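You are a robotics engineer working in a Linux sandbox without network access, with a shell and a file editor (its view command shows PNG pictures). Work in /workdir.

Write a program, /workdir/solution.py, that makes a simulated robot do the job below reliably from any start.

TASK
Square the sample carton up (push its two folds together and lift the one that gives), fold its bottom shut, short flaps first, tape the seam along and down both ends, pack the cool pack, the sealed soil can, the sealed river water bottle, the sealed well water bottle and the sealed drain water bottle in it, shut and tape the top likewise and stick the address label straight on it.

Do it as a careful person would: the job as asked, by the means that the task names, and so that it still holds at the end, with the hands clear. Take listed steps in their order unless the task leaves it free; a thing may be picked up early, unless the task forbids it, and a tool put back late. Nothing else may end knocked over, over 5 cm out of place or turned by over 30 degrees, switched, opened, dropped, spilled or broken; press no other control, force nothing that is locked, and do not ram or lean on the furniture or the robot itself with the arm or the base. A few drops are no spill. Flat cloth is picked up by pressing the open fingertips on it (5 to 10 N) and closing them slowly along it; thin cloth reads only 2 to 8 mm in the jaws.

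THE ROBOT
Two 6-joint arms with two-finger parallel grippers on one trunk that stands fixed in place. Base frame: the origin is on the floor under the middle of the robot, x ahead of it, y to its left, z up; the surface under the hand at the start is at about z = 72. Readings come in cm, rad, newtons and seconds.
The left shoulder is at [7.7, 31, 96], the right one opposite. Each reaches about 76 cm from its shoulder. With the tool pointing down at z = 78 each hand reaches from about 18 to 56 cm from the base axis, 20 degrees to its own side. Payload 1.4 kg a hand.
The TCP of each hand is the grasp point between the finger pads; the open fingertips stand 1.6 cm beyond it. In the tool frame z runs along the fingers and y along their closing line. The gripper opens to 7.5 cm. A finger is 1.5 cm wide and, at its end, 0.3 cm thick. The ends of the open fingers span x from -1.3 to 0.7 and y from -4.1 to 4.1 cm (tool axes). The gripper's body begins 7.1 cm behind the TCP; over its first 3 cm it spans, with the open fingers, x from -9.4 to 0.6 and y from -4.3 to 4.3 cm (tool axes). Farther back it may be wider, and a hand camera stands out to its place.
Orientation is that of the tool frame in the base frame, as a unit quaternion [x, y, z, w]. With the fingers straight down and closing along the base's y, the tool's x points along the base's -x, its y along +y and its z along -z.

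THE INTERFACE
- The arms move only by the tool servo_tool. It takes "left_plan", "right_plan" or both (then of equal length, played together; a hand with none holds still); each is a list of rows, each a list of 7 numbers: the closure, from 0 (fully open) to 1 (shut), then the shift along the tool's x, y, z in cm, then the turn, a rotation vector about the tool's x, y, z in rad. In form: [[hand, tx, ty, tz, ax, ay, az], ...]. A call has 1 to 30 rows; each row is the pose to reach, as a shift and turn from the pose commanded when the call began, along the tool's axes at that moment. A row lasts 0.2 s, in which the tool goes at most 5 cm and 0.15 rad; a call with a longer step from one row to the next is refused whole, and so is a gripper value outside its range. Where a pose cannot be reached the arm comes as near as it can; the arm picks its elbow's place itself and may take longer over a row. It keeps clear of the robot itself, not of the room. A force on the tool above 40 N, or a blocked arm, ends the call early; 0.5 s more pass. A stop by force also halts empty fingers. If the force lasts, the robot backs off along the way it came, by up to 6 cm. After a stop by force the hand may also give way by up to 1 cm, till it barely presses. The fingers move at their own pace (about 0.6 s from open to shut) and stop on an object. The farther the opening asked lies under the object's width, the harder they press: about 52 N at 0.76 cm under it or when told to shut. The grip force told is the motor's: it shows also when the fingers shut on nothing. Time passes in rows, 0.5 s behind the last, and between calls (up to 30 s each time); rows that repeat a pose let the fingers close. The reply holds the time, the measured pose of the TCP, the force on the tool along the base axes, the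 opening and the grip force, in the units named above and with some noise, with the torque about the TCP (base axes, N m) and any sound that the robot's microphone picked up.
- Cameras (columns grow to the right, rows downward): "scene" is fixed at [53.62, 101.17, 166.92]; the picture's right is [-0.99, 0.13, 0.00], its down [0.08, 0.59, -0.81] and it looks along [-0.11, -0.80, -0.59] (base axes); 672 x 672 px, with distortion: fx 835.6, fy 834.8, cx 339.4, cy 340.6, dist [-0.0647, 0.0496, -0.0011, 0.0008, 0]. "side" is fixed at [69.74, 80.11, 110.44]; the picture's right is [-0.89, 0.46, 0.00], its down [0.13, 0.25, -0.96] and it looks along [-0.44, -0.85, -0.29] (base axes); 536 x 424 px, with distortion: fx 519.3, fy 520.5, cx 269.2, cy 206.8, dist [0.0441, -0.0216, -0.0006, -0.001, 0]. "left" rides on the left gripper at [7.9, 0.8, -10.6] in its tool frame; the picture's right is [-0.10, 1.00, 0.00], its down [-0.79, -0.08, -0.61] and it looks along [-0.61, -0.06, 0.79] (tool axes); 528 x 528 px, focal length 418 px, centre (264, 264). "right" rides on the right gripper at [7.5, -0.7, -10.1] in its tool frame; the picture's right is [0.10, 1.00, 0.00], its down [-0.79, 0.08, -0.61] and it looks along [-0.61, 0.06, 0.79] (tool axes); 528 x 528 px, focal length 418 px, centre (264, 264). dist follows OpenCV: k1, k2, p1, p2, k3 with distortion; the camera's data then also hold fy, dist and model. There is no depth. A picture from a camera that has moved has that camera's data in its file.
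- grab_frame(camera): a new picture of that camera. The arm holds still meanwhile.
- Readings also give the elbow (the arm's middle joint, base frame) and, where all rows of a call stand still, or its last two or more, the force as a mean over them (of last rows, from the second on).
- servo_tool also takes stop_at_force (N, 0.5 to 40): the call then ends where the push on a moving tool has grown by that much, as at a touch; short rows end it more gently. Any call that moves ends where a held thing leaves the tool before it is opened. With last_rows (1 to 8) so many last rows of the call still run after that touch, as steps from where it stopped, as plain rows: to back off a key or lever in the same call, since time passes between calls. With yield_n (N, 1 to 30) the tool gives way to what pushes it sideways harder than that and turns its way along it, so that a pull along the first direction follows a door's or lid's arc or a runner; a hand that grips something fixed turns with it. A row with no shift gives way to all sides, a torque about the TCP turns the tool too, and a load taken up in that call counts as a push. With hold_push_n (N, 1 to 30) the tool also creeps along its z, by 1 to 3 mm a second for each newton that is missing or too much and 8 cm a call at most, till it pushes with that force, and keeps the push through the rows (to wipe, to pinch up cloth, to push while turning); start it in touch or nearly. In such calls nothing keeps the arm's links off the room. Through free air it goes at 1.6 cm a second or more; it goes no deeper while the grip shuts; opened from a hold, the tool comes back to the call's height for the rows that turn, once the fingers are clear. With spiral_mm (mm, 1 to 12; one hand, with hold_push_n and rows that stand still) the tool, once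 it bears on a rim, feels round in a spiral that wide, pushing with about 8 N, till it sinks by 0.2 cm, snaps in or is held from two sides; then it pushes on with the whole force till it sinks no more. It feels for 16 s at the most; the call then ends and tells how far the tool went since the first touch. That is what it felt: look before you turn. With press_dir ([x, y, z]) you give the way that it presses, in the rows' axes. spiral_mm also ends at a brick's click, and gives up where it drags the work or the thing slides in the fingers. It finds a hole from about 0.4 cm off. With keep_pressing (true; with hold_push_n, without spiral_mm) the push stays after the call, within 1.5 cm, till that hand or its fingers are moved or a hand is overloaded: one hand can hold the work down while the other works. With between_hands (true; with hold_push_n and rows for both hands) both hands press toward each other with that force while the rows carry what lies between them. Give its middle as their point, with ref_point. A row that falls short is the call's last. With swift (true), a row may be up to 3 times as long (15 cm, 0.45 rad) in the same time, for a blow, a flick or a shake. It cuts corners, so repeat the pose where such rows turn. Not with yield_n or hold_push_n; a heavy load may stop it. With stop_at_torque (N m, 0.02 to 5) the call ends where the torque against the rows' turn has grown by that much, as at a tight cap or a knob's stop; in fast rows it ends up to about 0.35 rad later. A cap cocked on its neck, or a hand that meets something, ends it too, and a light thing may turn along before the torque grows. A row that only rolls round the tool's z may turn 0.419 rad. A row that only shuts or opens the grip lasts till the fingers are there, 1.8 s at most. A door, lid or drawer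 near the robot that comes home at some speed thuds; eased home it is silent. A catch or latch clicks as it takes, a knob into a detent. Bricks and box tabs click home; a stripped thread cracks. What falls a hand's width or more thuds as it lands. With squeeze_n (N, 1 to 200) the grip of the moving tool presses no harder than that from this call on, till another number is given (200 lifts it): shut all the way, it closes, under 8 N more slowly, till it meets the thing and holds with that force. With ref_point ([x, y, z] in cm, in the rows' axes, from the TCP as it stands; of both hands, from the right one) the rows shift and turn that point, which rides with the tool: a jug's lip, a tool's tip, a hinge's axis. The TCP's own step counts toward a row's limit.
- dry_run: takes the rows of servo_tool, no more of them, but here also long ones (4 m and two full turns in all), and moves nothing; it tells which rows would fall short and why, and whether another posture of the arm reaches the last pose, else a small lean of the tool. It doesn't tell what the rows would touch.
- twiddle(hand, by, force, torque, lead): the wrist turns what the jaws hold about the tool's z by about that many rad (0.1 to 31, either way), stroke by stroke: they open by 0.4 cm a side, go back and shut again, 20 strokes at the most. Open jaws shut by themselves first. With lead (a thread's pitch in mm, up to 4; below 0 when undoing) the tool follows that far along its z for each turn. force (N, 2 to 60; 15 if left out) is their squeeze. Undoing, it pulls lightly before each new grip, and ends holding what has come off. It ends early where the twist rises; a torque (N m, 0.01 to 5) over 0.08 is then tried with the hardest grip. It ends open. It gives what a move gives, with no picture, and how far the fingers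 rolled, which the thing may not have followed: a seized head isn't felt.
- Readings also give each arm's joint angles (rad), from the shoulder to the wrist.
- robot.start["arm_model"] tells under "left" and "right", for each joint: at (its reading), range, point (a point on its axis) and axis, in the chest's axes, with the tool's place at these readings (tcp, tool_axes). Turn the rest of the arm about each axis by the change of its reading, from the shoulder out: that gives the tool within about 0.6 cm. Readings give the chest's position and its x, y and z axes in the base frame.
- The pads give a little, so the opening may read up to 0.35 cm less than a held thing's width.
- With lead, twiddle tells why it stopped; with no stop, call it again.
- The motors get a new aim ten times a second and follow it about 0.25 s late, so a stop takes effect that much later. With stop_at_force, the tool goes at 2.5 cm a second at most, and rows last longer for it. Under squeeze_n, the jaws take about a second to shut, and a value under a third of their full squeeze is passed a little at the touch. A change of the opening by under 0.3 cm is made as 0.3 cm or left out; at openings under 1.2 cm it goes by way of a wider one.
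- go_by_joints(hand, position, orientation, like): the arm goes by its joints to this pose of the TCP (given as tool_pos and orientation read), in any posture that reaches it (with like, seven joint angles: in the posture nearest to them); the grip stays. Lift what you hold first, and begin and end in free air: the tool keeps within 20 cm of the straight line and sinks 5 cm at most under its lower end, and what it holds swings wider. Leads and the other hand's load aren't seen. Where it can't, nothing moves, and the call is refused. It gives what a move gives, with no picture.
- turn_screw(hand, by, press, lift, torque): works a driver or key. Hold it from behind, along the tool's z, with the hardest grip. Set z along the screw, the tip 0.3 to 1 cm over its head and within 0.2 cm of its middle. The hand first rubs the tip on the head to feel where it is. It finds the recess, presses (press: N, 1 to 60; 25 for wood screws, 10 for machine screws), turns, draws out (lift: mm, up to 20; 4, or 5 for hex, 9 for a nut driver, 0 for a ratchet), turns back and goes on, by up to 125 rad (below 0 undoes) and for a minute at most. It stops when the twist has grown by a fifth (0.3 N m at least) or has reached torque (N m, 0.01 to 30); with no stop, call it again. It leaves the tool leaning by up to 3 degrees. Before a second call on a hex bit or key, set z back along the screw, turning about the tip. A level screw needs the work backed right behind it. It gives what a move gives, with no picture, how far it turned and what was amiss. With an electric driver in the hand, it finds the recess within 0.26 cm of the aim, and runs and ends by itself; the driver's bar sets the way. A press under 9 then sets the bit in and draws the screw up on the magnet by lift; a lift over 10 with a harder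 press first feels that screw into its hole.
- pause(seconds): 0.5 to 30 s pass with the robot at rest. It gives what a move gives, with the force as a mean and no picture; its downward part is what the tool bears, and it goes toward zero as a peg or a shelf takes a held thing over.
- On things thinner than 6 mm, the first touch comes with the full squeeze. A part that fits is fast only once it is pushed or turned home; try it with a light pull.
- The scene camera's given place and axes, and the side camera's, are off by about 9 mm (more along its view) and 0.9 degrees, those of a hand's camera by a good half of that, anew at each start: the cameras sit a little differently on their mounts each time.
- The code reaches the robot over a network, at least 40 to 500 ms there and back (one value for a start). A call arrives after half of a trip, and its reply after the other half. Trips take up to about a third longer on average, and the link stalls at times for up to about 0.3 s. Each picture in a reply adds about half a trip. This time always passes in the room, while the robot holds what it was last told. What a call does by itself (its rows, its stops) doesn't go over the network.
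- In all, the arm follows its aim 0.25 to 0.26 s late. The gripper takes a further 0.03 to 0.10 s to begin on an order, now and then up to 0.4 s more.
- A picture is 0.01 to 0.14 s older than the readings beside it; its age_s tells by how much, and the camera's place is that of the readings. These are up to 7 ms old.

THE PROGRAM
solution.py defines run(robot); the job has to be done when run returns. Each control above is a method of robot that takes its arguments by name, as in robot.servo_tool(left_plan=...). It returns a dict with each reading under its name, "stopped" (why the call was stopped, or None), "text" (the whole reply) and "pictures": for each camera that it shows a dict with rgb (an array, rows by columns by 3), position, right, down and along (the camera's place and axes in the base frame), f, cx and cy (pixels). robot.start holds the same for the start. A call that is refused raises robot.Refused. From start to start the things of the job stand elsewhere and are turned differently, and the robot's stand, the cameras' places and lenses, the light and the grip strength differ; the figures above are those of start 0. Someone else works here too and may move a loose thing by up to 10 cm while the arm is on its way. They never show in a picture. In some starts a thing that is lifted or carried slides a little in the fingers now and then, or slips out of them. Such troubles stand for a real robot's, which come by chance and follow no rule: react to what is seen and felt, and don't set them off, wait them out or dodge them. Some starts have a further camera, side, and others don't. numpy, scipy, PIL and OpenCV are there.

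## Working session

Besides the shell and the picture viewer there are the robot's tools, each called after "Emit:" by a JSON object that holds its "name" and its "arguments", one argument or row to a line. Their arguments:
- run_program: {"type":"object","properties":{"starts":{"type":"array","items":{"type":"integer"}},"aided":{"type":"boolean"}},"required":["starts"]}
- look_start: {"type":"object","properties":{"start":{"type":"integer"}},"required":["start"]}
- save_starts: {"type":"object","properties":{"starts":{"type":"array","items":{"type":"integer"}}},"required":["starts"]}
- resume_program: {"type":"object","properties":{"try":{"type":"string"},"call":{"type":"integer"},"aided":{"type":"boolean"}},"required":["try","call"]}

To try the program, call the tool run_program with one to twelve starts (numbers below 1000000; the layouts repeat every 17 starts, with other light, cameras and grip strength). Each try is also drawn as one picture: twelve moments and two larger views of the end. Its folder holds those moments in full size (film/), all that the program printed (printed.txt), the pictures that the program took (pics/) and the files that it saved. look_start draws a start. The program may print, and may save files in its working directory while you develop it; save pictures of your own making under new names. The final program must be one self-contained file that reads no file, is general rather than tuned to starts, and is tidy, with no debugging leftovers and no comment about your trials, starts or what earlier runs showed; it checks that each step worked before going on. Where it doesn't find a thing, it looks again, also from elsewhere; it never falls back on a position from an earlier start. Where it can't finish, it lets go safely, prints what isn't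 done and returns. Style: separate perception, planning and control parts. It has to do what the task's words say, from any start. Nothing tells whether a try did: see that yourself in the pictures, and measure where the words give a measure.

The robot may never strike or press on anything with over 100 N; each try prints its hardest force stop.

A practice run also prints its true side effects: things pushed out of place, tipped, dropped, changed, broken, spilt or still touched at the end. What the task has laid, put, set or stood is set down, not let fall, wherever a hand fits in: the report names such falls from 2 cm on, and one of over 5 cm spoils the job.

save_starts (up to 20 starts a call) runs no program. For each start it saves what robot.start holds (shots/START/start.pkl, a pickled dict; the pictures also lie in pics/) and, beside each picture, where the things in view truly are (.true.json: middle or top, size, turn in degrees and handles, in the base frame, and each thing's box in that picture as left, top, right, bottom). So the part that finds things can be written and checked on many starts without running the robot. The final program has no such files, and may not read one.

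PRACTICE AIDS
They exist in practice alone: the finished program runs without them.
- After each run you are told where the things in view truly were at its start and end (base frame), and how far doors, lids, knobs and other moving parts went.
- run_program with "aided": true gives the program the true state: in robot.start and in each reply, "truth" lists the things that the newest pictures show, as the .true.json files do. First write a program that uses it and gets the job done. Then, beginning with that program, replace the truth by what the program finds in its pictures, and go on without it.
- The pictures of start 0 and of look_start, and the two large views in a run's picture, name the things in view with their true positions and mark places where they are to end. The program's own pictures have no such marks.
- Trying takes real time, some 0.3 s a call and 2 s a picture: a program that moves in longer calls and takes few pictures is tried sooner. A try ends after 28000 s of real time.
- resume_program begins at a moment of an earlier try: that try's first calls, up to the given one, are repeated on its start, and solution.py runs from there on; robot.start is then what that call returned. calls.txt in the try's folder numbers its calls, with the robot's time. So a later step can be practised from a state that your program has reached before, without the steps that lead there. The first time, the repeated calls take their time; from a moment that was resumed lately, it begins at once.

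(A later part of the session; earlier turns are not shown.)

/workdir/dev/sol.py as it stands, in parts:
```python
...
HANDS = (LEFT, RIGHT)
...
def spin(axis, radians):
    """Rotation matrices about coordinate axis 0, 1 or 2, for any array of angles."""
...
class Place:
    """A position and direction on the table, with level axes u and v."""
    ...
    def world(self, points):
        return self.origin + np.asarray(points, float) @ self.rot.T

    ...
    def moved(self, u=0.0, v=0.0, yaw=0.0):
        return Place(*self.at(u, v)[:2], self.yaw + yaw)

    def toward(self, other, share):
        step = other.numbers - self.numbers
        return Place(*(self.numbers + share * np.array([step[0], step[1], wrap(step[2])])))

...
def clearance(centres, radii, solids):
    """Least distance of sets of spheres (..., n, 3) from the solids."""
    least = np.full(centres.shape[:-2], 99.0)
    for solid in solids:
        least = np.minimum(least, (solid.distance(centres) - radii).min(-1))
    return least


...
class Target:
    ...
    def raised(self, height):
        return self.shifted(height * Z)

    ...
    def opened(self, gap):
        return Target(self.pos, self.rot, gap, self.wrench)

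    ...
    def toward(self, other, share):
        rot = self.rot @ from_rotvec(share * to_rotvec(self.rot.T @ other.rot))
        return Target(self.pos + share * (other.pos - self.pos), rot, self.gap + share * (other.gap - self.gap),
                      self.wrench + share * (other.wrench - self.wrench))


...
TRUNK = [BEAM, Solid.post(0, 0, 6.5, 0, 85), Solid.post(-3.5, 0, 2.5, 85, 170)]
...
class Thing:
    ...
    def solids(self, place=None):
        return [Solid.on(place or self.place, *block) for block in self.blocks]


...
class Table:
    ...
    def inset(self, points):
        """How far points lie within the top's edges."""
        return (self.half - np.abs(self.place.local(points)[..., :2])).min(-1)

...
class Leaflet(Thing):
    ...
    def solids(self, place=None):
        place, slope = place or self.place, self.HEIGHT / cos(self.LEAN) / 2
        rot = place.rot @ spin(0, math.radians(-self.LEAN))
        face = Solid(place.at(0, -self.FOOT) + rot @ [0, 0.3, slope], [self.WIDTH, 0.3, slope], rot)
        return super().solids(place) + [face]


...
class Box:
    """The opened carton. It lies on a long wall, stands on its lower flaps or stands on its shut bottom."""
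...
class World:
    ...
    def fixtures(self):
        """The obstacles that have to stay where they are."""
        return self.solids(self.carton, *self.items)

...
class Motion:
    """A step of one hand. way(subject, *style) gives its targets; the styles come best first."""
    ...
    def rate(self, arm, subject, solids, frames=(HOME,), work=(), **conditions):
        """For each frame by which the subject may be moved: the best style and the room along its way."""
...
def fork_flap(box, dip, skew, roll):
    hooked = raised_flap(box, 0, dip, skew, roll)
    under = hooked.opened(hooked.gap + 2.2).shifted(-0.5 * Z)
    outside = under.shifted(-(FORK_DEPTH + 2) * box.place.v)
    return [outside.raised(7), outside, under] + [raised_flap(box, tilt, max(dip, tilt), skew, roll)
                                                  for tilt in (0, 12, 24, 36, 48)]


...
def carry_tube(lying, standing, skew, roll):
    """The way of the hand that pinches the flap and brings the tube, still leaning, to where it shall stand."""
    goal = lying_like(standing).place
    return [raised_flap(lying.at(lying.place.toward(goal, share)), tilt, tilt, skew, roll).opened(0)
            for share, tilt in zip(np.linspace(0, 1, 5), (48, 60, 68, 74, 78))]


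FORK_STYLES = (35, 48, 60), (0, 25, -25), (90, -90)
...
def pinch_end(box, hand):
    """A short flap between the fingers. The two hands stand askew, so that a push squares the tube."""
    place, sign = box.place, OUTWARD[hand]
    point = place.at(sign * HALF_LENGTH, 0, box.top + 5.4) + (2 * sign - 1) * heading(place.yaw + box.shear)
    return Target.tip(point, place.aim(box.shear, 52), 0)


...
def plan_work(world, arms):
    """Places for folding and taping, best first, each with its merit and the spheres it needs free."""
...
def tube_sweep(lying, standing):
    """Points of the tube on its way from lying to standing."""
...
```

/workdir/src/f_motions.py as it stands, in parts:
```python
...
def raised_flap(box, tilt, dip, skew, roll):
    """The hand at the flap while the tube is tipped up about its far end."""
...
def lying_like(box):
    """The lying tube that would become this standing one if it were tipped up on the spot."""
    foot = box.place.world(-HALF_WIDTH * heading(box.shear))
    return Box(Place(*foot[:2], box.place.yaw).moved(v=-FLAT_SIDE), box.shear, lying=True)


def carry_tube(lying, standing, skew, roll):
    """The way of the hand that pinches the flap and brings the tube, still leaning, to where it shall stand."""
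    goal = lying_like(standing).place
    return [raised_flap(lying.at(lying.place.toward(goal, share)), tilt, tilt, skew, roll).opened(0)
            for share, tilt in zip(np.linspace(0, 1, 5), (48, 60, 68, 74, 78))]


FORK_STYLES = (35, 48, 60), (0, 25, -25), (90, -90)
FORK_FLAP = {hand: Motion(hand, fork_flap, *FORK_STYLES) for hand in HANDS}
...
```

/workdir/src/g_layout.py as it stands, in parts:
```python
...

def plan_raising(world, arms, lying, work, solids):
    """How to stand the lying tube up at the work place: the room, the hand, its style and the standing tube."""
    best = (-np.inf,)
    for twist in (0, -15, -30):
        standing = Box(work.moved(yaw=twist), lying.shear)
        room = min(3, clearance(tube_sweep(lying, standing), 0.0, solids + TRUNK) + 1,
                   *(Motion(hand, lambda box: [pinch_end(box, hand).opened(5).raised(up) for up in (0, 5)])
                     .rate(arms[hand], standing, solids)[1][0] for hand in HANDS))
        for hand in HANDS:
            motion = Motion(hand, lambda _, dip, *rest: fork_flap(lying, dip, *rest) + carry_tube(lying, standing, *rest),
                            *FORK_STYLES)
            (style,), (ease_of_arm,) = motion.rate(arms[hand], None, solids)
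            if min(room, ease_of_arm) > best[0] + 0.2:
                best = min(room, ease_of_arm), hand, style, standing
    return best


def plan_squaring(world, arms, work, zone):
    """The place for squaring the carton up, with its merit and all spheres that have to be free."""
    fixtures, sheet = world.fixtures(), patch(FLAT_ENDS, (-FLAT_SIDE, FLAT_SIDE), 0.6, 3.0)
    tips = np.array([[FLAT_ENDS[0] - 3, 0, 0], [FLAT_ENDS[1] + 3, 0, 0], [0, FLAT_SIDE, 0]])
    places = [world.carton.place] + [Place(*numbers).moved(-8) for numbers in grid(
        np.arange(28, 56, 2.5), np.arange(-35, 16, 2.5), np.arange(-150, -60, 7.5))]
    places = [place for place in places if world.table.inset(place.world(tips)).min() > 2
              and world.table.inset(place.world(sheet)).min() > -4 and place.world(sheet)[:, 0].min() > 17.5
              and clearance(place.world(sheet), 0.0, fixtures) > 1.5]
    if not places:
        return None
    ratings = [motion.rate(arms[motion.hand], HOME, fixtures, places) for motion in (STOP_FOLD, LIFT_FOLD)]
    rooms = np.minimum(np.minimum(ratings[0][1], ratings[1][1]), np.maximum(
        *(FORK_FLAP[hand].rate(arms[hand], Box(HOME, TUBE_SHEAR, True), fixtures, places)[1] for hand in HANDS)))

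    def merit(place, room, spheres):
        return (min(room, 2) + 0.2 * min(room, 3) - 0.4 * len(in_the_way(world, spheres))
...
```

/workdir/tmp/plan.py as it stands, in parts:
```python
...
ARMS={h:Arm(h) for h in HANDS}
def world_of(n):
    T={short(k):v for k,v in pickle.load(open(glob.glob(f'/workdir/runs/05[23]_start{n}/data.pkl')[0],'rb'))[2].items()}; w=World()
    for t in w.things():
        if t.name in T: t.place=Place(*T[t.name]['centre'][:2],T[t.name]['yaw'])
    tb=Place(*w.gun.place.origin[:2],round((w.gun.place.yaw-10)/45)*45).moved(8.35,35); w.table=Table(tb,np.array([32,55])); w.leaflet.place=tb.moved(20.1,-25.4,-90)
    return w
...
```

```bash
cd /workdir; cat src/j_job.py dev/devrun.py dev/todo.py dev/stub.py tmp/plan.py tmp/p4.py tmp/p6.py
```

```text
# =====================================================================================================
# The job
# =====================================================================================================

PARKED = np.array([-0.6, 0.0, 1.35, 1.1, 1.57, 0.0])
OVERVIEWS = {LEFT: [((35, 42, 124), (45, 42)), ((42, 25, 124), (58, 18)), ((36, 14, 124), (38, -2))],
             RIGHT: [((20, -60, 117), (12, -54)), ((38, -38, 124), (45, -40)), ((34, -18, 122), (32, -18))]}


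class Worker:
    """The robot with its senses and its map of the table: travelling, looking and finding."""

    def __init__(self, robot):
        self.hands = Hands(robot)
        self.eyes = Eyes(self.hands)
        self.world = World()
        self.arms = self.hands.arms

    # ---- travelling

    def travel(self, hand, goal, gap=None, without=()):
        """Take a hand round all obstacles to a target or a posture."""
        hands, arm = self.hands, self.arms[hand]
        if isinstance(goal, Target):
            gap = goal.gap
            goal, leeway = arm.solve(goal.pos, goal.rot)
            if leeway < 0:
                raise Setback('a pose is out of reach')
        now = hands.targets[hand]
        gap = now.gap if gap is None else gap
        solids, other, widest = self.world.solids(*without), hands.spheres(OTHER[hand]), max(gap, hands.gap(hand))
        route = plan_route(arm, arm.solve(now.pos, now.rot)[0], goal,
                           lambda q: room_left(arm, q, widest, solids, other=other, held=hands.loads[hand].spheres))
        hands.follow(hand, route, gap, 0.6 if hands.loads[hand].weight else 1.0)

    def park(self, *hands):
        for hand in hands:
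            self.travel(hand, PARKED)

    # ---- looking

    def overview(self, hand, eye, spot):
        """The easiest posture that puts a hand's camera at `eye`, looking at a spot on the table."""
        arm, (offset, tilt) = self.arms[hand], self.eyes.mount(hand)
        line = np.array([*spot, TABLE_Z]) - eye
        rot = aim(bearing(line), np.degrees(np.arcsin(-unit(line)[2])), np.arange(0, 360, 10)) @ spin(0, -0.1) @ tilt.T
        pos = eye - rot @ offset
        q = arm.solve(pos, rot)[0]
        return q[(np.minimum(ease(arm, pos, rot, FULL_GAP, []), 4) - 0.3 * np.abs(q[:, 5])).argmax()]

    def look_at(self, hand, points, distances=(25, 38), without=(), unlike=()):
        """A picture from a viewpoint that shows as many of the points as may be, away from earlier ones."""
        arm, points = self.arms[hand], np.atleast_2d(points)
        q, seen, eyes = sample_views(arm, self.eyes.mount(hand), points.mean(0, keepdims=True), distances,
                                     self.world.solids(), self.hands.spheres(OTHER[hand]), 1500)
        if not len(q):
            return None
        x, y, _ = np.moveaxis(image_points(arm, self.eyes.mount(hand), q, points), -1, 0)
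        seen = (np.abs(x) < 0.6) & (y > -0.6) & (y < np.where(np.abs(x) < 0.2, 0.3, -0.1))
        seen &= in_sight(eyes, points, self.world.solids(*without))
        score = (4 * seen.mean(1) + unit(eyes - points.mean(0))[:, 2]
                 - norm((q - self.hands.joints(hand)) * JOINT_SWEEP) / 80)
        for picture in unlike:
            score -= np.maximum(0, 1 - norm(eyes - picture.pos) / 20)
        self.travel(hand, q[score.argmax()], FULL_GAP)
        return self.eyes.take(hand)

    # ---- the first survey

    def survey(self):
        """Calibrate arms and cameras, and map the table."""
        world, pictures = self.world, []
        for views in zip(OVERVIEWS[LEFT], OVERVIEWS[RIGHT]):
            for hand, view in zip(HANDS, views):
                self.hands.follow(hand, [self.hands.joints(hand), self.overview(hand, *view)], FULL_GAP)
                pictures.append(self.eyes.take(hand))
        pictures.append(self.eyes.take('scene'))
        singles = [Survey([picture], (40, 0), 65) for picture in pictures]
        for bottle in world.bottles:
            bottle.place = consensus(bottle, singles)
        world.carton.place = Survey(pictures, (35, -5), 65).search(world.carton, np.arange(-195, -14, 6))[0]
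        landmarks = [thing for thing in (world.carton, *world.bottles) if thing.place is not None]
        sightings = self.sight_all(landmarks, pictures)
        calibrate(self.eyes, pictures, sightings)
        self.map_table(pictures)
        spots = np.vstack([world.carton.place.world(cuboid(FLAT_ENDS, (-FLAT_SIDE, FLAT_SIDE), (2,)))]
                          + [bottle.place.at(0, 0, 8.5) for bottle in world.bottles if bottle.place is not None])
        for hand in HANDS:
            self.park(OTHER[hand])
            for posture in calibration_views(self.arms[hand], self.eyes.mount(hand), spots, world.solids(),
                                             self.hands.spheres(OTHER[hand]), 6):
                self.travel(hand, posture)
                pictures.append(self.eyes.take(hand))
                sightings += self.sight_all(landmarks, pictures[-1:])
        self.park(RIGHT)
        pictures.append(self.eyes.take('scene'))
        self.residual = calibrate(self.eyes, pictures, sightings + self.sight_all(landmarks, pictures[-1:]))
        for hand in HANDS:
            self.hands.adopt(hand)
        self.map_table(pictures)
        self.pictures = pictures

    @staticmethod
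    def sight_all(things, pictures):
        sightings = [(thing, picture, sight(thing, picture)) for thing in things for picture in pictures]
        return [sighting for sighting in sightings if sighting[2] is not None]

    def map_table(self, pictures):
        world, survey = self.world, Survey(pictures, (35, -5), 90)
        world.table = find_table(survey)
        facing = world.table.place.yaw - 90
        cells = np.dstack([survey.points, np.full(survey.points.shape[:2], TABLE_Z)])
        allowed = world.table.inset(cells) > 0
        turns = {world.leaflet: facing + np.arange(-12, 13, 4), world.carton: facing + np.arange(-90, 90, 5)}
        self.scores = {}
        for thing in [world.leaflet, world.carton, world.feeder, world.gun, *world.bottles, *world.items[:2]]:
            place, score = survey.search(thing, turns.get(thing), allowed)
            thing.place, quality = measure(thing, place, pictures)
            self.scores[thing.name] = score, quality
            for solid in thing.solids():
                allowed &= solid.distance(cells) > 0


"""dev harness: logging, checkpoints, truth. dev/todo.py: RESUME=(try,call) or None; main(job)"""
import sys,os,glob,pickle,shutil,traceback,time
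import sol
from sol import *
np.set_printoptions(precision=1,suppress=True,linewidth=200)
class S: n=0; truth={}; last={}; job=None; free=[]
short=lambda n:n.replace('sample ','').replace('sealed ','').replace('red ','').replace('carton leaflet','leaflet')
def note(r):
    if 'truth' in r: S.last={short(x['name']):x for x in r['truth']}; S.truth.update(S.last)
f=lambda v,n=1:','.join(f'{x:.{n}f}' for x in v)
def where():
    fr=[x for x in traceback.extract_stack() if x.filename.endswith(('sol.py','todo.py')) and x.name not in ('call','send','play','move','follow','grip','take','relax','settle','travel','main','<lambda>')]
    return f'{fr[-1].name}:{fr[-1].lineno}' if fr else 'todo'
_call,_send=Hands.call,Hands.send
def call(s,name,**k):
    S.n+=1; r=_call(s,name,**k); note(r); S.reply=r
    if name=='grab_frame': print(f'#{S.n} pic',k['camera'],where())
    return r
def send(s,rows,opt):
    err=''
    try: _send(s,rows,opt)
    except Stopped as e: err='STOP '+str(e)[:90]; raise
    finally:
        out=[]
        for h,(_,_,g) in rows[-1].items():
            p=s.pose(h); out.append(f"{h[0].upper()} {f(g.point(),0)} e{f(p.point()-g.point())} a{np.degrees(norm(to_rotvec(p.rot@g.rot.T))):.0f} g{s.gap(h):.1f}"+(f' F{f(g.wrench[:3],0)}' if g.wrench.any() else ''))
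            if not g.wrench.any() and not s.loads[h].weight and not err: S.free.append((h,s.arms[h].solve(*s.command[h])[0],s.read_joints(h),s.drag[h].copy(),where()))
        x=[l[:110] for l in S.reply['text'].split('\n') if not l.startswith(('t:','stops so far','stopped in','left_','right_','chest','left joints allow','right joints allow'))]
        print(f'#{S.n}',where(),' | '.join(out),err,*x)
Hands.call,Hands.send=call,send
def checkpoint(tag=''):
    os.makedirs('state',exist_ok=True); h=S.job.hands; r,h.robot=h.robot,None; h.reading={k:v for k,v in h.reading.items() if k!='pictures'}
    pickle.dump((S.job.__dict__,S.truth,S.last),open(f'state/{S.n}.pkl','wb')); h.robot=r; print(f'== checkpoint {S.n} {tag} t={h.reading["t"]:.0f}')
def snap(cam='scene'): S.job.hands.call('grab_frame',camera=cam)
def say(*a): print(*a); print(*a,file=S.out)
def off(thing):
    x=S.truth.get(thing.name)
    if x is None or thing.place is None: return np.full(3,np.nan)
    d=thing.place.numbers-[*x['centre'][:2],x['yaw']]; return np.r_[d[:2],wrap(d[2],thing.period) if thing.period else 0]
def flaps():
    c=S.truth['carton']; s=f"   T {c['centre']} yaw {c['yaw']:.0f} tilt {c['tilt']}{'' if 'carton' in S.last else ' (old)'} |"
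    for k,x in sorted(S.last.items()):
        if 'now' in x and k.startswith('carton'): w=k.split()[1:]; s+=' '+w[0][0].upper()+w[1][0]+f"={x['now']:.0f}"
    print(s)
def run(robot):
    for n in ('todo','sol'): shutil.copy(f'/workdir/dev/{n}.py',f'{n}_copy.py')
    S.out=sys.stdout; sys.stdout=open('log.txt','w',buffering=1)
    import todo
    try:
        cls=getattr(sol,'Job',Worker)
        if robot.start.get('t',1)>0.01:
            tr,n=todo.RESUME; d,S.truth,S.last=pickle.load(open(glob.glob(f'/workdir/runs/{tr}*/state/{n}.pkl')[0],'rb'))
            S.job=cls.__new__(cls); S.job.__dict__.update(d); S.job.hands.robot=robot; S.n=n
        else: S.job=cls(robot); note(robot.start)
        todo.main(S.job)
    except Exception:
        say('ABORT',''.join(traceback.format_exception(*sys.exc_info())[-3:])[-600:])
        try: snap()
        except Exception: pass
    finally:
        checkpoint('end'); pickle.dump(S.free,open('free.pkl','wb')); sys.stdout=S.out
from devrun import *
RESUME=None
def main(j):
    j.survey()
    say('res %.2f'%j.residual,'table',j.world.table.place.numbers,j.world.table.half)
    for t in j.world.things(): print(t.name,off(t),np.round(j.scores[t.name],2))
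import sys; sys.path.insert(0,'/workdir/dev')
def run(robot):
    import devrun; devrun.run(robot)
import sys,glob,pickle,time; sys.path.insert(0,'/workdir/dev')
from sol import *
np.set_printoptions(precision=1,suppress=True,linewidth=220)
short=lambda n:n.replace('sample ','').replace('sealed ','').replace('red ','').replace('carton leaflet','leaflet')
ARMS={h:Arm(h) for h in HANDS}
def world_of(n):
    T={short(k):v for k,v in pickle.load(open(glob.glob(f'/workdir/runs/05[23]_start{n}/data.pkl')[0],'rb'))[2].items()}; w=World()
    for t in w.things():
        if t.name in T: t.place=Place(*T[t.name]['centre'][:2],T[t.name]['yaw'])
    tb=Place(*w.gun.place.origin[:2],round((w.gun.place.yaw-10)/45)*45).moved(8.35,35); w.table=Table(tb,np.array([32,55])); w.leaflet.place=tb.moved(20.1,-25.4,-90)
    return w
def why(h,t,solids=(),work=(),other=None,held=None,tag=''):
    arm=ARMS[h]; q,lee=arm.solve(t.pos,t.rot); S=arm.spheres(q,t.gap); o,r=S[PAST_TIP],RADII[PAST_TIP]; d={'ik':20*lee,'trunk':trunk_clearance(S)-1.5,'table':((o[:,2]-r-72)/TAPER).min()}
    if len(solids): d['solids']=clearance(S,RADII,solids)
    if len(work):
        m=np.array([(s.distance(o)-r)/TAPER for s in work]); i,k=np.unravel_index(m.argmin(),m.shape); k=PAST_TIP[k]; d[f'work{i}@{HAND[k,:3] if k<len(HAND) else k}']=m.min()
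    if other is not None: d['other']=separation(S,RADII,*other)
    d['all']=room_left(arm,q,t.gap,solids,other,() if held is None else held)
    print('   ',tag,{k:round(float(v),1) for k,v in d.items() if v<3},np.degrees(q).round())
from plan import *
res={}
for n in map(int,sys.argv[1:]):
    w=world_of(n); t0=time.time(); P=plan_work(w,ARMS); t1=time.time()
    try:
        F,W,zone=plan_layout(w,ARMS); L=Box(F,45,True); r=plan_raising(w,ARMS,L,W,w.fixtures()); s=plan_slide(w,ARMS,F,w.fixtures())
        print(n,'t%.0f %.0f'%(t1-t0,time.time()-t1),len(P),'%.1f'%P[0][0],'W',W.numbers,'F',F.moved(8).numbers,'sq',[round(m.rate(ARMS[m.hand],F,w.fixtures())[1][0],1).item() for m in (STOP_FOLD,LIFT_FOLD)],'up %.1f'%r[0],r[1:3],r[3].place.yaw,'slide',s[1:],[i.name[:5] for i in in_the_way(w,zone)]); res[n]=(F,W,zone)
    except Setback as e: print(n,e,len(P),P and P[0][:1])
    pickle.dump(res,open(f'lay_{sys.argv[1]}.pkl','wb'))
from plan import *
for n in map(int,sys.argv[1:]):
    world=world_of(n); arms=ARMS; work=plan_work(world,arms)[0][1]
    fixtures, sheet = world.fixtures(), patch(FLAT_ENDS, (-FLAT_SIDE, FLAT_SIDE), 0.6, 3.0)
    tips = np.array([[FLAT_ENDS[0] - 3, 0, 0], [FLAT_ENDS[1] + 3, 0, 0], [0, FLAT_SIDE, 0]])
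    places = [Place(*numbers).moved(-8) for numbers in grid(np.arange(28, 52, 1.5), np.arange(-32, 16, 2), np.arange(-135, -40, 6))]
    places = [place for place in places if world.table.inset(place.world(tips)).min() > 2 and world.table.inset(place.world(sheet)).min() > -6 and place.world(sheet)[:, 0].min() > 16.7 and clearance(place.world(sheet), 0.0, fixtures) > 1]
    R=np.array([m.rate(arms[m.hand], HOME, fixtures, places)[1] for m in (STOP_FOLD, LIFT_FOLD)]+[FORK_FLAP[h].rate(arms[h], Box(HOME, TUBE_SHEAR, True), fixtures, places)[1] for h in HANDS]) if places else np.zeros((4,0))
    sc=np.minimum(R[:2].min(0),R[2:].max(0)); print(n,len(places),work.numbers)
    for i in np.argsort(-sc)[:3]: r=plan_raising(world,arms,Box(places[i],45,True),work,fixtures); s=plan_slide(world,arms,places[i],fixtures); print('  ',places[i].moved(8).numbers,R[:,i],'%.1f'%r[0],r[1:3],s and s[1:])
```

View /workdir/start0/pics/000_scene.png

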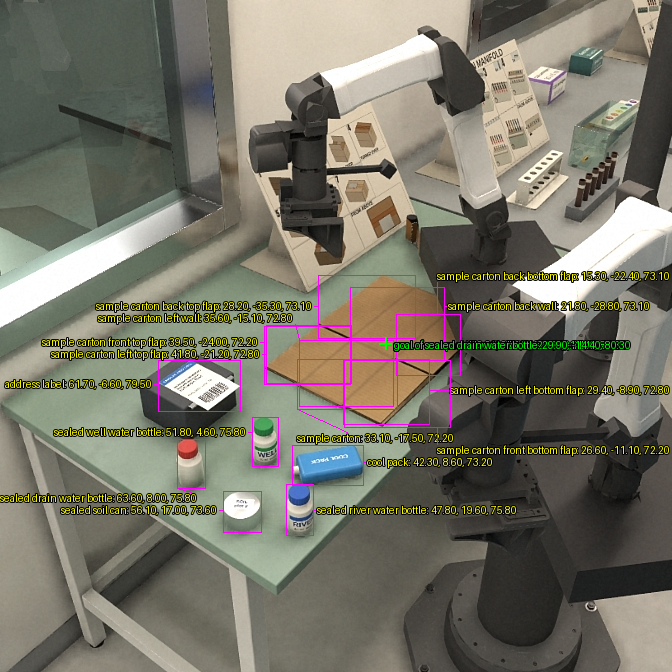

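```bash
cd /workdir; ls runs | tail -50 | tr '\n' ' '; ls dev tmp | tr '\n' ' '; cat tmp/maps.py; cat tmp/lay.py
```

```text
023_start7 024_start7 025_start7 026_start7 027_start7 028_start7 029_start7 030_start7 031_start7 032_start7 033_start7 034_start7 035_start7 036_start7 037_start7 038_start7 039_start7 040_start7 041_start7 042_start7 043_start7 044_start7 045_start7 046_start7 047_start7 048_start7 049_start7 050_start7 051_start3 051_start7 052_start0 052_start1 052_start2 052_start3 052_start4 052_start5 052_start6 052_start7 052_start9 053_start10 053_start11 053_start12 053_start13 053_start14 053_start15 053_start16 053_start8 054_start0 054_start1 054_start7 dev: __pycache__ arm.py base.py build col.py crop.py ctl.py devrun.py dry.py exp.py fold.py gun.py kin.py lg mont.py resume.txt sol.py stub.py todo.py  tmp: a.txt b.txt cal.py cal2.py cal3.py cal4.py colstat.py data.pkl dry2.py fe.py fe2.py fing.py fitf.py fitk.py hs.py lay.py lay_0.pkl lay_9.pkl leaf.py lf.py m0.png m1.png m2.png maps.py obs.pkl off.py p1.py p2.py p3.py p4.py p5.py p6.py plan.py ref.pkl s.py scene.png t1.py tp.py v00.png v01.png v02.png v03.png v04.png v05.png v06.png v07.png v08.png v09.png v10.png v11.png v12.png v13.png v14.png v15.png v16.png v17.png v18.png v19.png z.png z2.png import sys; sys.path.insert(0,'/workdir/dev')
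from arm import *
def mp(i,res=.27):
    d=glob.glob(f'/workdir/runs/05[23]_start{i}')[0]; data,sc,T=pickle.load(open(d+'/data.pkl','rb')); acc=None
    for k,(h,r,pic,tr,slip,tag) in enumerate(data):
        if tag!='survey': continue
        im=cv2.imread(f'{d}/v{k:02d}.png')[...,::-1].copy(); cv2.fillPoly(im,[np.int32([[264,205],[150,330],[95,430],[0,430],[0,528],[528,528],[528,430],[435,430],[380,330]])],(0,0,0))
        c=Cam({**pic,'rgb':im}); o=ortho(c,72,-15,95,-85,70,res); m=(o.min(-1)>0)
        acc=o if acc is None else np.where((m&((acc.min(-1)==0)|(k%2==0)&(k==2)))[...,None],o,acc)
    px=lambda p:(int((70-p[1])/res),int((95-p[0])/res))
    cv2.rectangle(acc,px((15.7,43.3)),px((-8,-43.3)),(0,255,255),1)
    for x in range(0,100,20): cv2.line(acc,px((x,70)),px((x,67)),(255,255,255)); cv2.putText(acc,str(x),px((x,66)),0,.35,(255,255,255))
    for y in range(-80,70,20): cv2.putText(acc,str(y),px((-12,y)),0,.35,(255,255,255))
    cv2.putText(acc,str(i),(30,25),0,.8,(0,255,255),2)
    print(i,*[f"{k}:{T[k]['centre'][:2]},{T[k]['yaw']}" for k in T if not any(n in k for n in ('carton ','bottle','can','cool','label')) and k!='carton' or 'leaflet' in k])
    return acc
ims=[mp(int(a)) for a in sys.argv[1:]]
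while len(ims)%3: ims.append(ims[0]*0)
cv2.imwrite('/workdir/tmp/z.png',np.vstack([np.hstack(ims[i:i+3]) for i in range(0,len(ims),3)]))
import sys; sys.path.insert(0,'/workdir/dev')
from arm import *
import glob
def truth_of(n):
    d=pickle.load(open(glob.glob(f'/workdir/runs/05[23]_start{n}/data.pkl')[0],'rb')); return d[2]
if __name__=='__main__':
    T=truth_of(0)
    for k,v in T.items():
        if 'flap' not in k and 'wall' not in k and 'hinge' not in k and 'fold' not in k: print(k,{a:b for a,b in v.items() if a!='name'})
    S=3.0; tiles=[]
    for n in range(17):
        T=truth_of(n); im=np.full((int(100*S),int(130*S),3),255,np.uint8)
        px=lambda p: np.int32(np.stack([(55-np.asarray(p)[...,1])*S,(88-np.asarray(p)[...,0])*S],-1))
        def rect(c,yaw,a0,a1,b0,b1,col,th=1):
            c=np.array([c[0],c[1],0]); u,v=D(yaw),D(yaw+90); cv2.polylines(im,[px(np.array([c+a*u+b*v for a,b in ((a0,b0),(a1,b0),(a1,b1),(a0,b1))]))],True,col,th)
        g=[v for k,v in T.items() if 'gun' in k][0]; ty=g['yaw']-10; ty=round(ty/45)*45
        rect(g['centre'],ty,-24.5,37.5,-20,90,(0,150,0))
        rect(g['centre'],ty,18,37.3,-12,30,(150,150,150))
        rect([0,0],0,-8,15.7,-43.3,43.3,(0,0,0))
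        rect(g['centre'],g['yaw'],-15.35,-3.35,-2.8,-.6,(0,0,255),2); rect(g['centre'],g['yaw'],-2,15.3,-6,6,(0,120,255))
        c=T['carton']; rect(c['centre'],c['yaw'],-11.5,27.5,-13.1,13.1,(40,90,150),2)
        for k,v in T.items():
            if 'bottle' in k: cv2.circle(im,tuple(px(v['centre']).tolist()),int(2*S),(200,0,200),-1)
            if 'can' in k: cv2.circle(im,tuple(px(v['centre']).tolist()),int(2.7*S),(100,100,100),-1)
            if 'cool' in k: rect(v['centre'],v['yaw'],-5.4,5.4,-2.6,2.6,(255,0,0),2)
            if 'label' in k: rect(v['centre'],v['yaw'],-6,6,-3.3,8.5,(0,0,0),2)
        for y in (30,-30): cv2.circle(im,tuple(px([6,y]).tolist()),5,(0,0,0),-1)
        cv2.drawMarker(im,tuple(px([42,-12]).tolist()),(0,0,0))
        cv2.putText(im,str(n),(5,25),0,.8,(0,0,0),2); cv2.rectangle(im,(0,0),im.shape[1::-1],(0,0,0)); tiles.append(im)
    tiles+=[tiles[0]*0+255]*3
    cv2.imwrite('/workdir/tmp/z.png',np.vstack([np.hstack(tiles[i:i+4]) for i in range(0,20,4)]))
```

```bash
cd /workdir/tmp; rm -f z.png; python3 lay.py | head -20
```

```text
carton {'centre': [33.1, -17.5, 72.2], 'size': [23.0, 10.1, 0.4], 'yaw': -135.0, 'tilt': 0, 'foot_top_z': [72.0, 72.3]}
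cool pack {'centre': [42.3, 8.6, 73.2], 'size': [10.8, 5.2, 2.4], 'yaw': 6.0, 'tilt': 0, 'foot_top_z': [72.0, 74.4]}
carton inside {'top': [29.9, -14.4, 80.3], 'size': [21.8, 14.8], 'yaw': -135.0}
soil can {'centre': [56.1, 17.0, 73.6], 'size': [5.4, 5.4, 3.2], 'yaw': 168.0, 'tilt': 0, 'foot_top_z': [72.0, 75.2]}
river water bottle {'centre': [47.8, 19.6, 75.8], 'size': [3.9, 3.9, 7.6], 'yaw': -160.0, 'tilt': 0, 'foot_top_z': [72.0, 79.6]}
well water bottle {'centre': [51.8, 4.6, 75.8], 'size': [3.9, 3.9, 7.6], 'yaw': -162.0, 'tilt': 0, 'foot_top_z': [72.0, 79.6]}
drain water bottle {'centre': [63.6, 8.0, 75.8], 'size': [3.9, 3.9, 7.6], 'yaw': 31.0, 'tilt': 0, 'foot_top_z': [72.0, 79.6]}
address label {'centre': [61.7, -6.6, 79.5], 'size': [7.6, 11.4, 0.0], 'yaw': -135.0, 'tilt': 0, 'foot_top_z': [79.4, 79.6]}
carton leaflet {'centre': [31.6, -64.1, 85.3], 'size': [42.0, 19.3, 26.5], 'yaw': -135.0, 'tilt': 0, 'foot_top_z': [72.0, 98.5]}
red tape gun {'centre': [4.7, -50.8, 74.9], 'size': [30.7, 12.5, 5.8], 'yaw': -35.0, 'tilt': 0, 'foot_top_z': [72.0, 77.8], 'handles': [[-4.0, -46.8, 74.9]]}
label feeder {'centre': [63.6, -8.4, 75.7], 'size': [12.0, 11.8, 7.5], 'yaw': -135.0, 'tilt': 0, 'foot_top_z': [72.0, 79.5]}
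```

View /workdir/tmp/z.png

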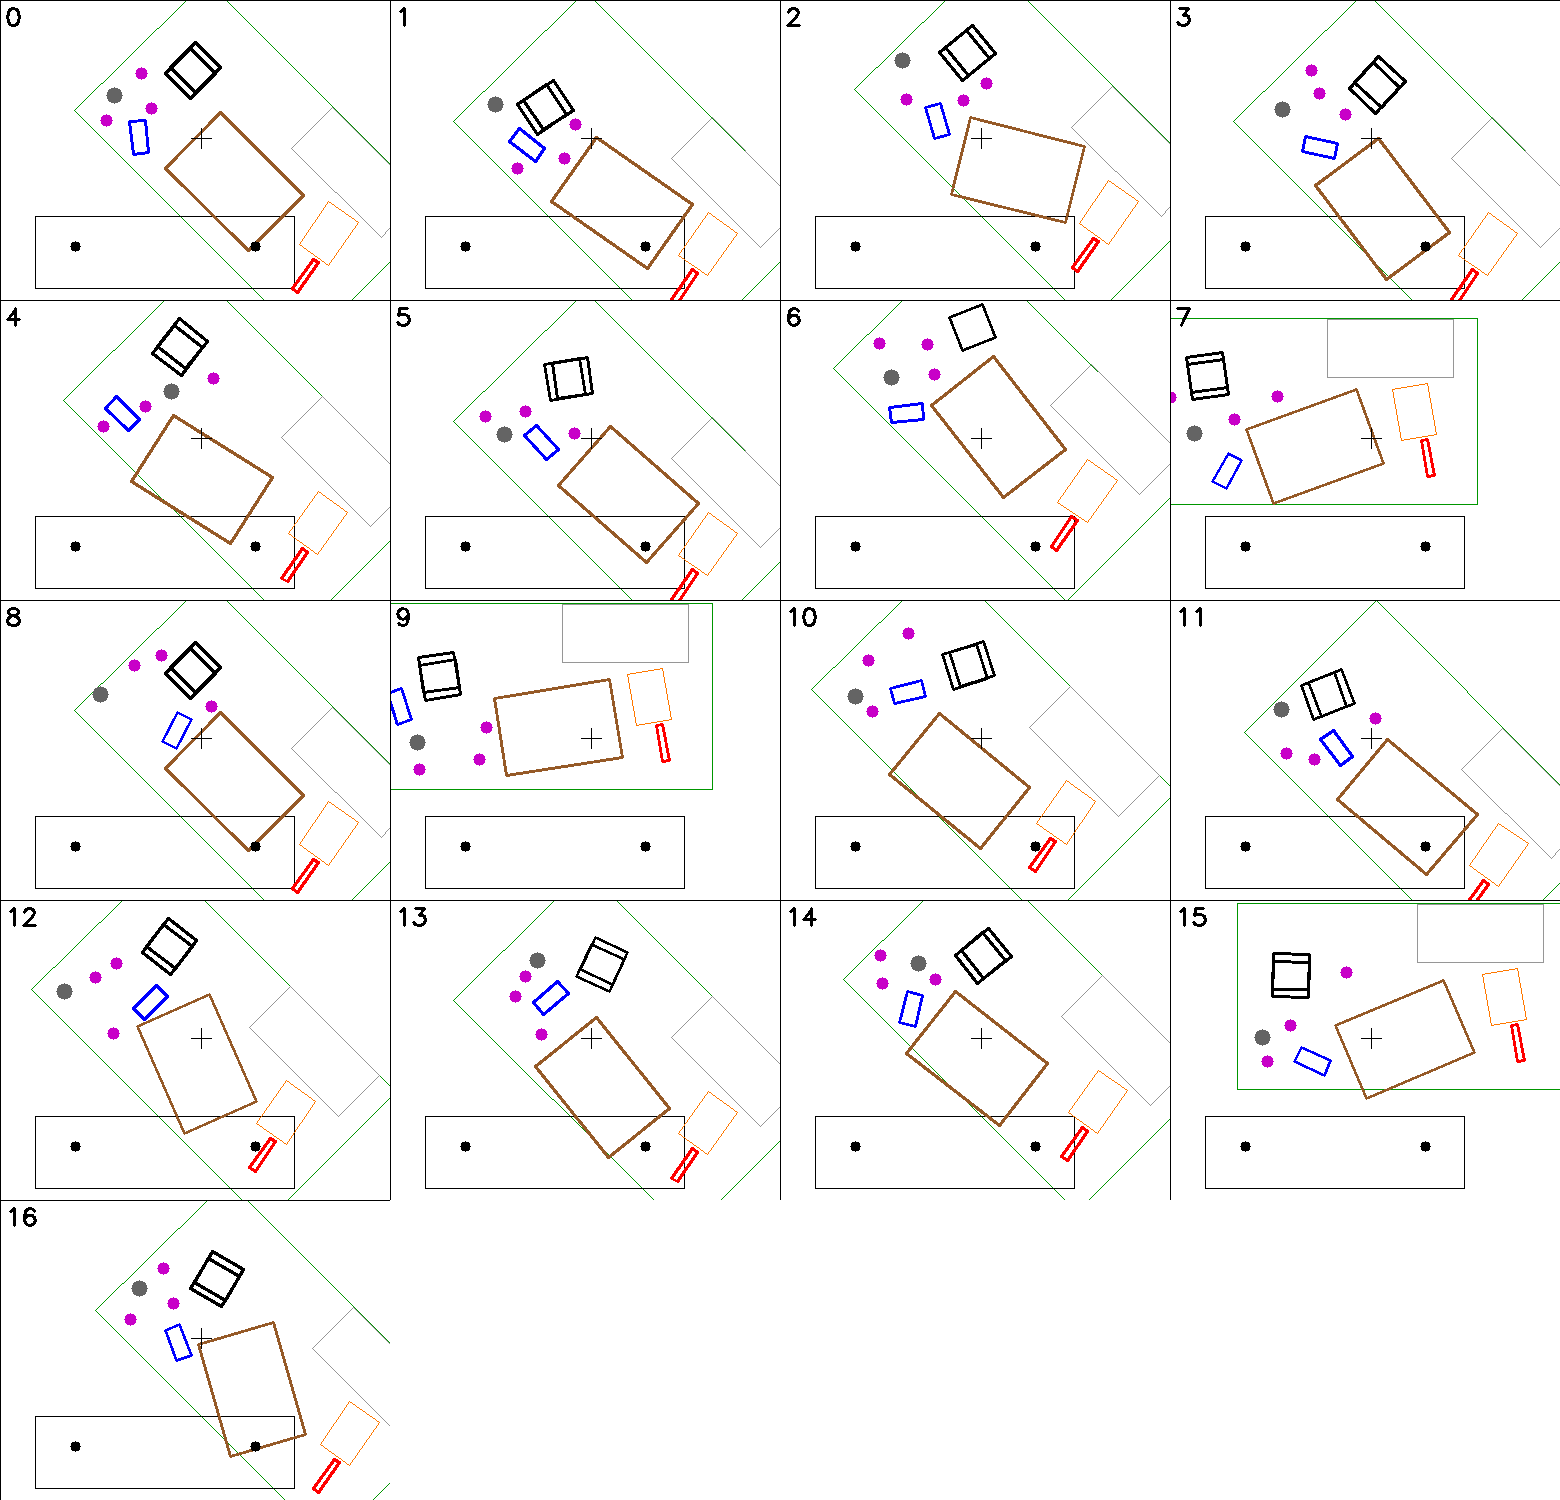

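```bash
cd /workdir/tmp; cat > p7.py <<'E'
from plan import *
for n,F in ((0,(40,-2,-111)),(1,(38.5,-14,-57)),(11,(40,-12,-69))):
    w=world_of(n); work=plan_work(w,ARMS)[0][1]; fx=w.fixtures(); F=Place(*F).moved(-8); L=Box(F,45,True)
    print(n,work.numbers, 'feeder',w.feeder.place.numbers)
    for tw in (0,-15,-30):
        st=Box(work.moved(yaw=tw),45); sw=tube_sweep(L,st); k=len(sw)//7
        print(' tw',tw,'sweep',np.array([[clearance(sw[i*k:(i+1)*k],0.0,s) for i in range(7)] for s in (w.feeder.solids(),w.leaflet.solids(),TRUNK)]).tolist().__repr__()[:0],np.array([[clearance(sw[i*k:(i+1)*k],0.0,s) for i in range(7)] for s in (w.feeder.solids(),w.leaflet.solids(),TRUNK)]).ravel())
        print('   pinch',[Motion(h, lambda box: [pinch_end(box, h).opened(5).raised(up) for up in (0, 5)]).rate(ARMS[h], st, fx)[1][0].round(1) for h in HANDS],
          [Motion(h, lambda _, dip, *rest: fork_flap(L, dip, *rest) + carry_tube(L, st, *rest),*FORK_STYLES).rate(ARMS[h],None,fx) for h in HANDS])
E
python3 p7.py
```

```text
0 [ 40. -14. -76.] feeder [  61.7   -6.6 -135. ]
 tw 0 sweep  [ 4.5  3.8  0.2 -0.4  2.   5.4 10.7 24.9 24.4 24.3 21.9 20.  18.2 16.4  6.7 13.  20.  21.4 21.5 17.8 14.5]
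   pinch [np.float64(9.0), np.float64(9.0)] [([(35, -25, 90)], array([-5.])), ([(60, 0, -90)], array([2.3]))]
 tw -15 sweep  [ 4.5  3.8  0.2 -0.4  1.5  4.3  8.9 24.9 24.4 24.3 21.1 18.1 15.2 12.3  6.7 13.  20.  21.  20.4 18.3 18.6]
   pinch [np.float64(9.0), np.float64(8.9)] [([(35, -25, 90)], array([-4.5])), ([(60, 0, -90)], array([2.3]))]
 tw -30 sweep  [ 4.5  3.8  0.2 -0.7  0.8  3.3  7.7 24.9 24.4 24.3 20.6 16.8 13.2 10.   6.7 13.  20.  20.9 19.9 17.4 17.2]
   pinch [np.float64(9.0), np.float64(3.9)] [([(35, -25, -90)], array([-0.4])), ([(60, 0, -90)], array([2.3]))]
1 [ 38. -16. -76.] feeder [  50.     6.5 -146. ]
 tw 0 sweep  [ 1.7  1.7  0.2 -1.7 -0.2  4.2  8.7  9.6 16.2 24.4 24.3 22.  17.9 13.5  7.4  3.2 10.7 12.6 12.2 11.4 12.5]
   pinch [np.float64(9.0), np.float64(9.0)] [([(60, -25, 90)], array([-6.])), ([(48, 25, 90)], array([3.6]))]
 tw -15 sweep  [ 1.7  1.7  0.2 -1.7 -1.3  3.2  8.3  9.6 16.2 24.4 24.1 20.9 16.3  8.9  7.4  3.2 10.7 13.5 14.3 14.5 16.6]
   pinch [np.float64(9.0), np.float64(9.0)] [([(60, -25, 90)], array([-5.3])), ([(48, 25, 90)], array([3.6]))]
 tw -30 sweep  [ 1.7  1.7  0.2 -1.7 -0.3  3.3  6.6  9.6 16.2 24.4 24.  20.  13.7  5.1  7.4  3.2 10.7 14.6 17.  16.8 15.2]
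   pinch [np.float64(9.0), np.float64(4.6)] [([(60, -25, 90)], array([-5.4])), ([(48, 25, 90)], array([3.2]))]
11 [ 40. -20. -76.] feeder [  55.1    6.1 -159. ]
 tw 0 sweep  [ 1.5  1.4  0.2 -1.7  0.9  6.4 11.9 15.2 21.1 28.3 26.9 23.9 19.8 15.6  9.   7.2 14.7 16.6 16.  14.1 14.5]
   pinch [np.float64(9.0), np.float64(9.0)] [([(35, -25, 90)], array([-14.])), ([(60, 25, 90)], array([3.3]))]
 tw -15 sweep  [ 1.5  1.4  0.2 -1.7  0.8  6.2 11.9 15.2 21.1 28.3 26.7 23.1 17.8 12.5  9.   7.2 14.7 17.4 18.  17.2 18.6]
   pinch [np.float64(9.0), np.float64(9.0)] [([(35, -25, 90)], array([-13.2])), ([(60, 25, 90)], array([3.3]))]
 tw -30 sweep  [ 1.5  1.4  0.2 -1.6  2.1  6.8 10.4 15.2 21.1 28.3 26.7 22.2 16.6  8.6  9.   7.2 14.7 18.5 20.5 18.4 17.2]
   pinch [np.float64(9.0), np.float64(7.1)] [([(35, -25, 90)], array([-13.3])), ([(60, 25, 90)], array([3.3]))]
```

```bash
cd /workdir; python3 - <<'E'
import re
p='src/f_motions.py'; s=open(p).read()
a=s.index('def carry_tube'); b=s.index('FORK_STYLES =')
s=s[:a]+'''def carry_stages(lying, standing):
    """The tube's places and tilts while it is brought, still leaning, to where it shall stand."""
    goal = lying_like(standing).place
    return [(lying.at(lying.place.toward(goal, share).moved(v=-back)), tilt)
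            for share, back, tilt in ((0, 0, 48), (0.2, 2, 48), (0.5, 2, 58), (0.8, 1, 70), (1, 0, 78))]


def carry_tube(lying, standing, skew, roll):
    return [raised_flap(box, tilt, tilt, skew, roll).opened(0) for box, tilt in carry_stages(lying, standing)]


'''+s[b:]
open(p,'w').write(s)
p='src/g_layout.py'; s=open(p).read()
a=s.index('    goal = lying_like(standing).place'); b=s.index('def plan_raising')
s=s[:a]+'''    stages = [(lying, 0), (lying, 24)] + carry_stages(lying, standing)
    return np.vstack([box.place.world(corners @ spin(0, math.radians(tilt)) + FLAT_SIDE * Y)
                      for box, tilt in stages + [(stages[-1][0], 90)]])


'''+s[b:]
s=s.replace("np.arange(28, 56, 2.5), np.arange(-35, 16, 2.5), np.arange(-150, -60, 7.5))]","np.arange(28, 54, 1.5), np.arange(-32, 16, 2), np.arange(-135, -44, 6))]")
s=s.replace("""world.table.inset(place.world(sheet)).min() > -4 and place.world(sheet)[:, 0].min() > 17.5
              and clearance(place.world(sheet), 0.0, fixtures) > 1.5]""","""world.table.inset(place.world(sheet)).min() > -6 and place.world(sheet)[:, 0].min() > 16.7
              and clearance(place.world(sheet), 0.0, fixtures) > 1]""")
open(p,'w').write(s)
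E
dev/build; cd tmp; (python3 p4.py 0 1 2 3 4 5 6 7 8 > a.txt 2>&1 &); python3 p4.py 9 10 11 12 13 14 15 16 > b.txt 2>&1; sleep 20; cat a.txt b.txt
```

```text
0 t2 16 112 2.6 W [ 42. -10. -76.] F [ 43. -16. -57.] sq [3.6, 1.1] up 1.4 ('right', (35, 25, 90)) -76.0 slide ('right', (8, 0, 45, 80)) ['cool ']
1 t1 4 52 0.6 W [ 38. -16. -76.] F [ 38.5 -14.  -57. ] sq [0.7, 0.7] up 1.2 ('right', (48, 25, 90)) -76.0 slide ('left', (2, 7, 45, 60)) ['cool ', 'river', 'well ', 'drain']
2 t3 24 151 2.4 W [ 40. -18. -76.] F [  38.5  -20.  -111. ] sq [3.1, 1.7] up 1.9 ('right', (60, -25, -90)) -76.0 slide ('left', (8, 0, 45, 60)) ['cool ', 'river']
3 t1 12 26 2.4 W [ 40. -18. -76.] F [  40.   -2. -111.] sq [4.2, 3.1] up 1.4 ('right', (60, 0, -90)) -76.0 slide ('left', (-4, 0, 0, 60)) ['cool ', 'soil ', 'river', 'well ']
4 t4 25 220 2.6 W [ 42. -10. -76.] F [  43.  -14. -105.] sq [3.1, 3.1] up 3.0 ('right', (60, 0, -90)) -76.0 slide ('left', (8, 0, 45, 60)) ['cool ', 'soil ', 'well ']
5 t2 12 118 2.0 W [ 40. -18. -76.] F [ 41.5 -12.  -63. ] sq [3.1, 1.3] up 1.4 ('right', (35, 25, 90)) -76.0 slide ('right', (8, 7, 45, 60)) ['cool ', 'river']
6 t3 24 188 2.6 W [ 44. -12. -68.] F [  41.5  -14.  -111. ] sq [3.1, 3.1] up 3.0 ('right', (60, 0, -90)) -68.0 slide ('right', (8, 0, 90, 80)) ['cool ']
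7 t1 31 56 2.6 W [ 46.  -6. -68.] F [  43.    4. -105.] sq [3.1, 3.1] up 3.0 ('right', (60, 25, -90)) -68.0 slide ('left', (8, 0, 0, 80)) ['river', 'well ']
8 t2 27 112 2.0 W [ 40. -18. -76.] F [ 41.5 -14.  -75. ] sq [3.1, 2.5] up 1.4 ('right', (60, 25, 90)) -76.0 slide ('left', (8, 0, 45, 60)) ['cool ', 'well ']
9 t2 38 126 2.6 W [ 44. -10. -68.] F [  44.5   -2.  -105. ] sq [3.1, 3.1] up 3.0 ('right', (35, 0, -90)) -68.0 slide ('left', (8, 0, 0, 80)) []
10 t2 29 90 2.5 W [ 46.  -4. -68.] F [  40.   -2. -105.] sq [3.1, 3.1] up 1.7 ('right', (60, 0, -90)) -68.0 slide ('left', (8, 0, 45, 80)) ['cool ', 'well ']
11 t2 15 108 1.6 W [ 40. -20. -76.] F [ 40. -16. -63.] sq [2.9, 1.3] up 1.2 ('right', (48, 25, 90)) -76.0 slide ('left', (2, 7, 45, 60)) ['cool ', 'river', 'well ', 'drain']
12 t3 23 147 2.5 W [ 44.  -8. -60.] F [ 43.  -2. -93.] sq [3.1, 3.1] up 3.0 ('right', (60, 0, -90)) -60.0 slide ('left', (8, 0, 0, 80)) ['cool ', 'well ']
13 t2 32 114 2.2 W [ 42. -10. -76.] F [ 41.5 -12.  -99. ] sq [3.1, 3.1] up 1.4 ('right', (60, 0, -90)) -76.0 slide ('left', (8, 7, 45, 60)) ['cool ', 'river', 'well ']
14 t2 17 121 2.6 W [ 44. -12. -68.] F [  40.  -18. -111.] sq [3.1, 3.1] up 2.3 ('right', (60, 0, -90)) -68.0 slide ('left', (8, 0, 45, 60)) ['cool ']
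15 t3 52 172 2.6 W [ 44. -12. -76.] F [ 43. -20. -87.] sq [3.1, 3.1] up 3.0 ('right', (60, 0, 90)) -76.0 slide ('right', (8, 0, 0, 80)) ['cool ']
16 t1 9 23 2.2 W [ 40. -16. -76.] F [ 38.5 -22.  -75. ] sq [3.1, 0.4] up 1.1 ('right', (60, 25, 90)) -76.0 slide ('right', (2, 0, 90, 80)) ['cool ']
```

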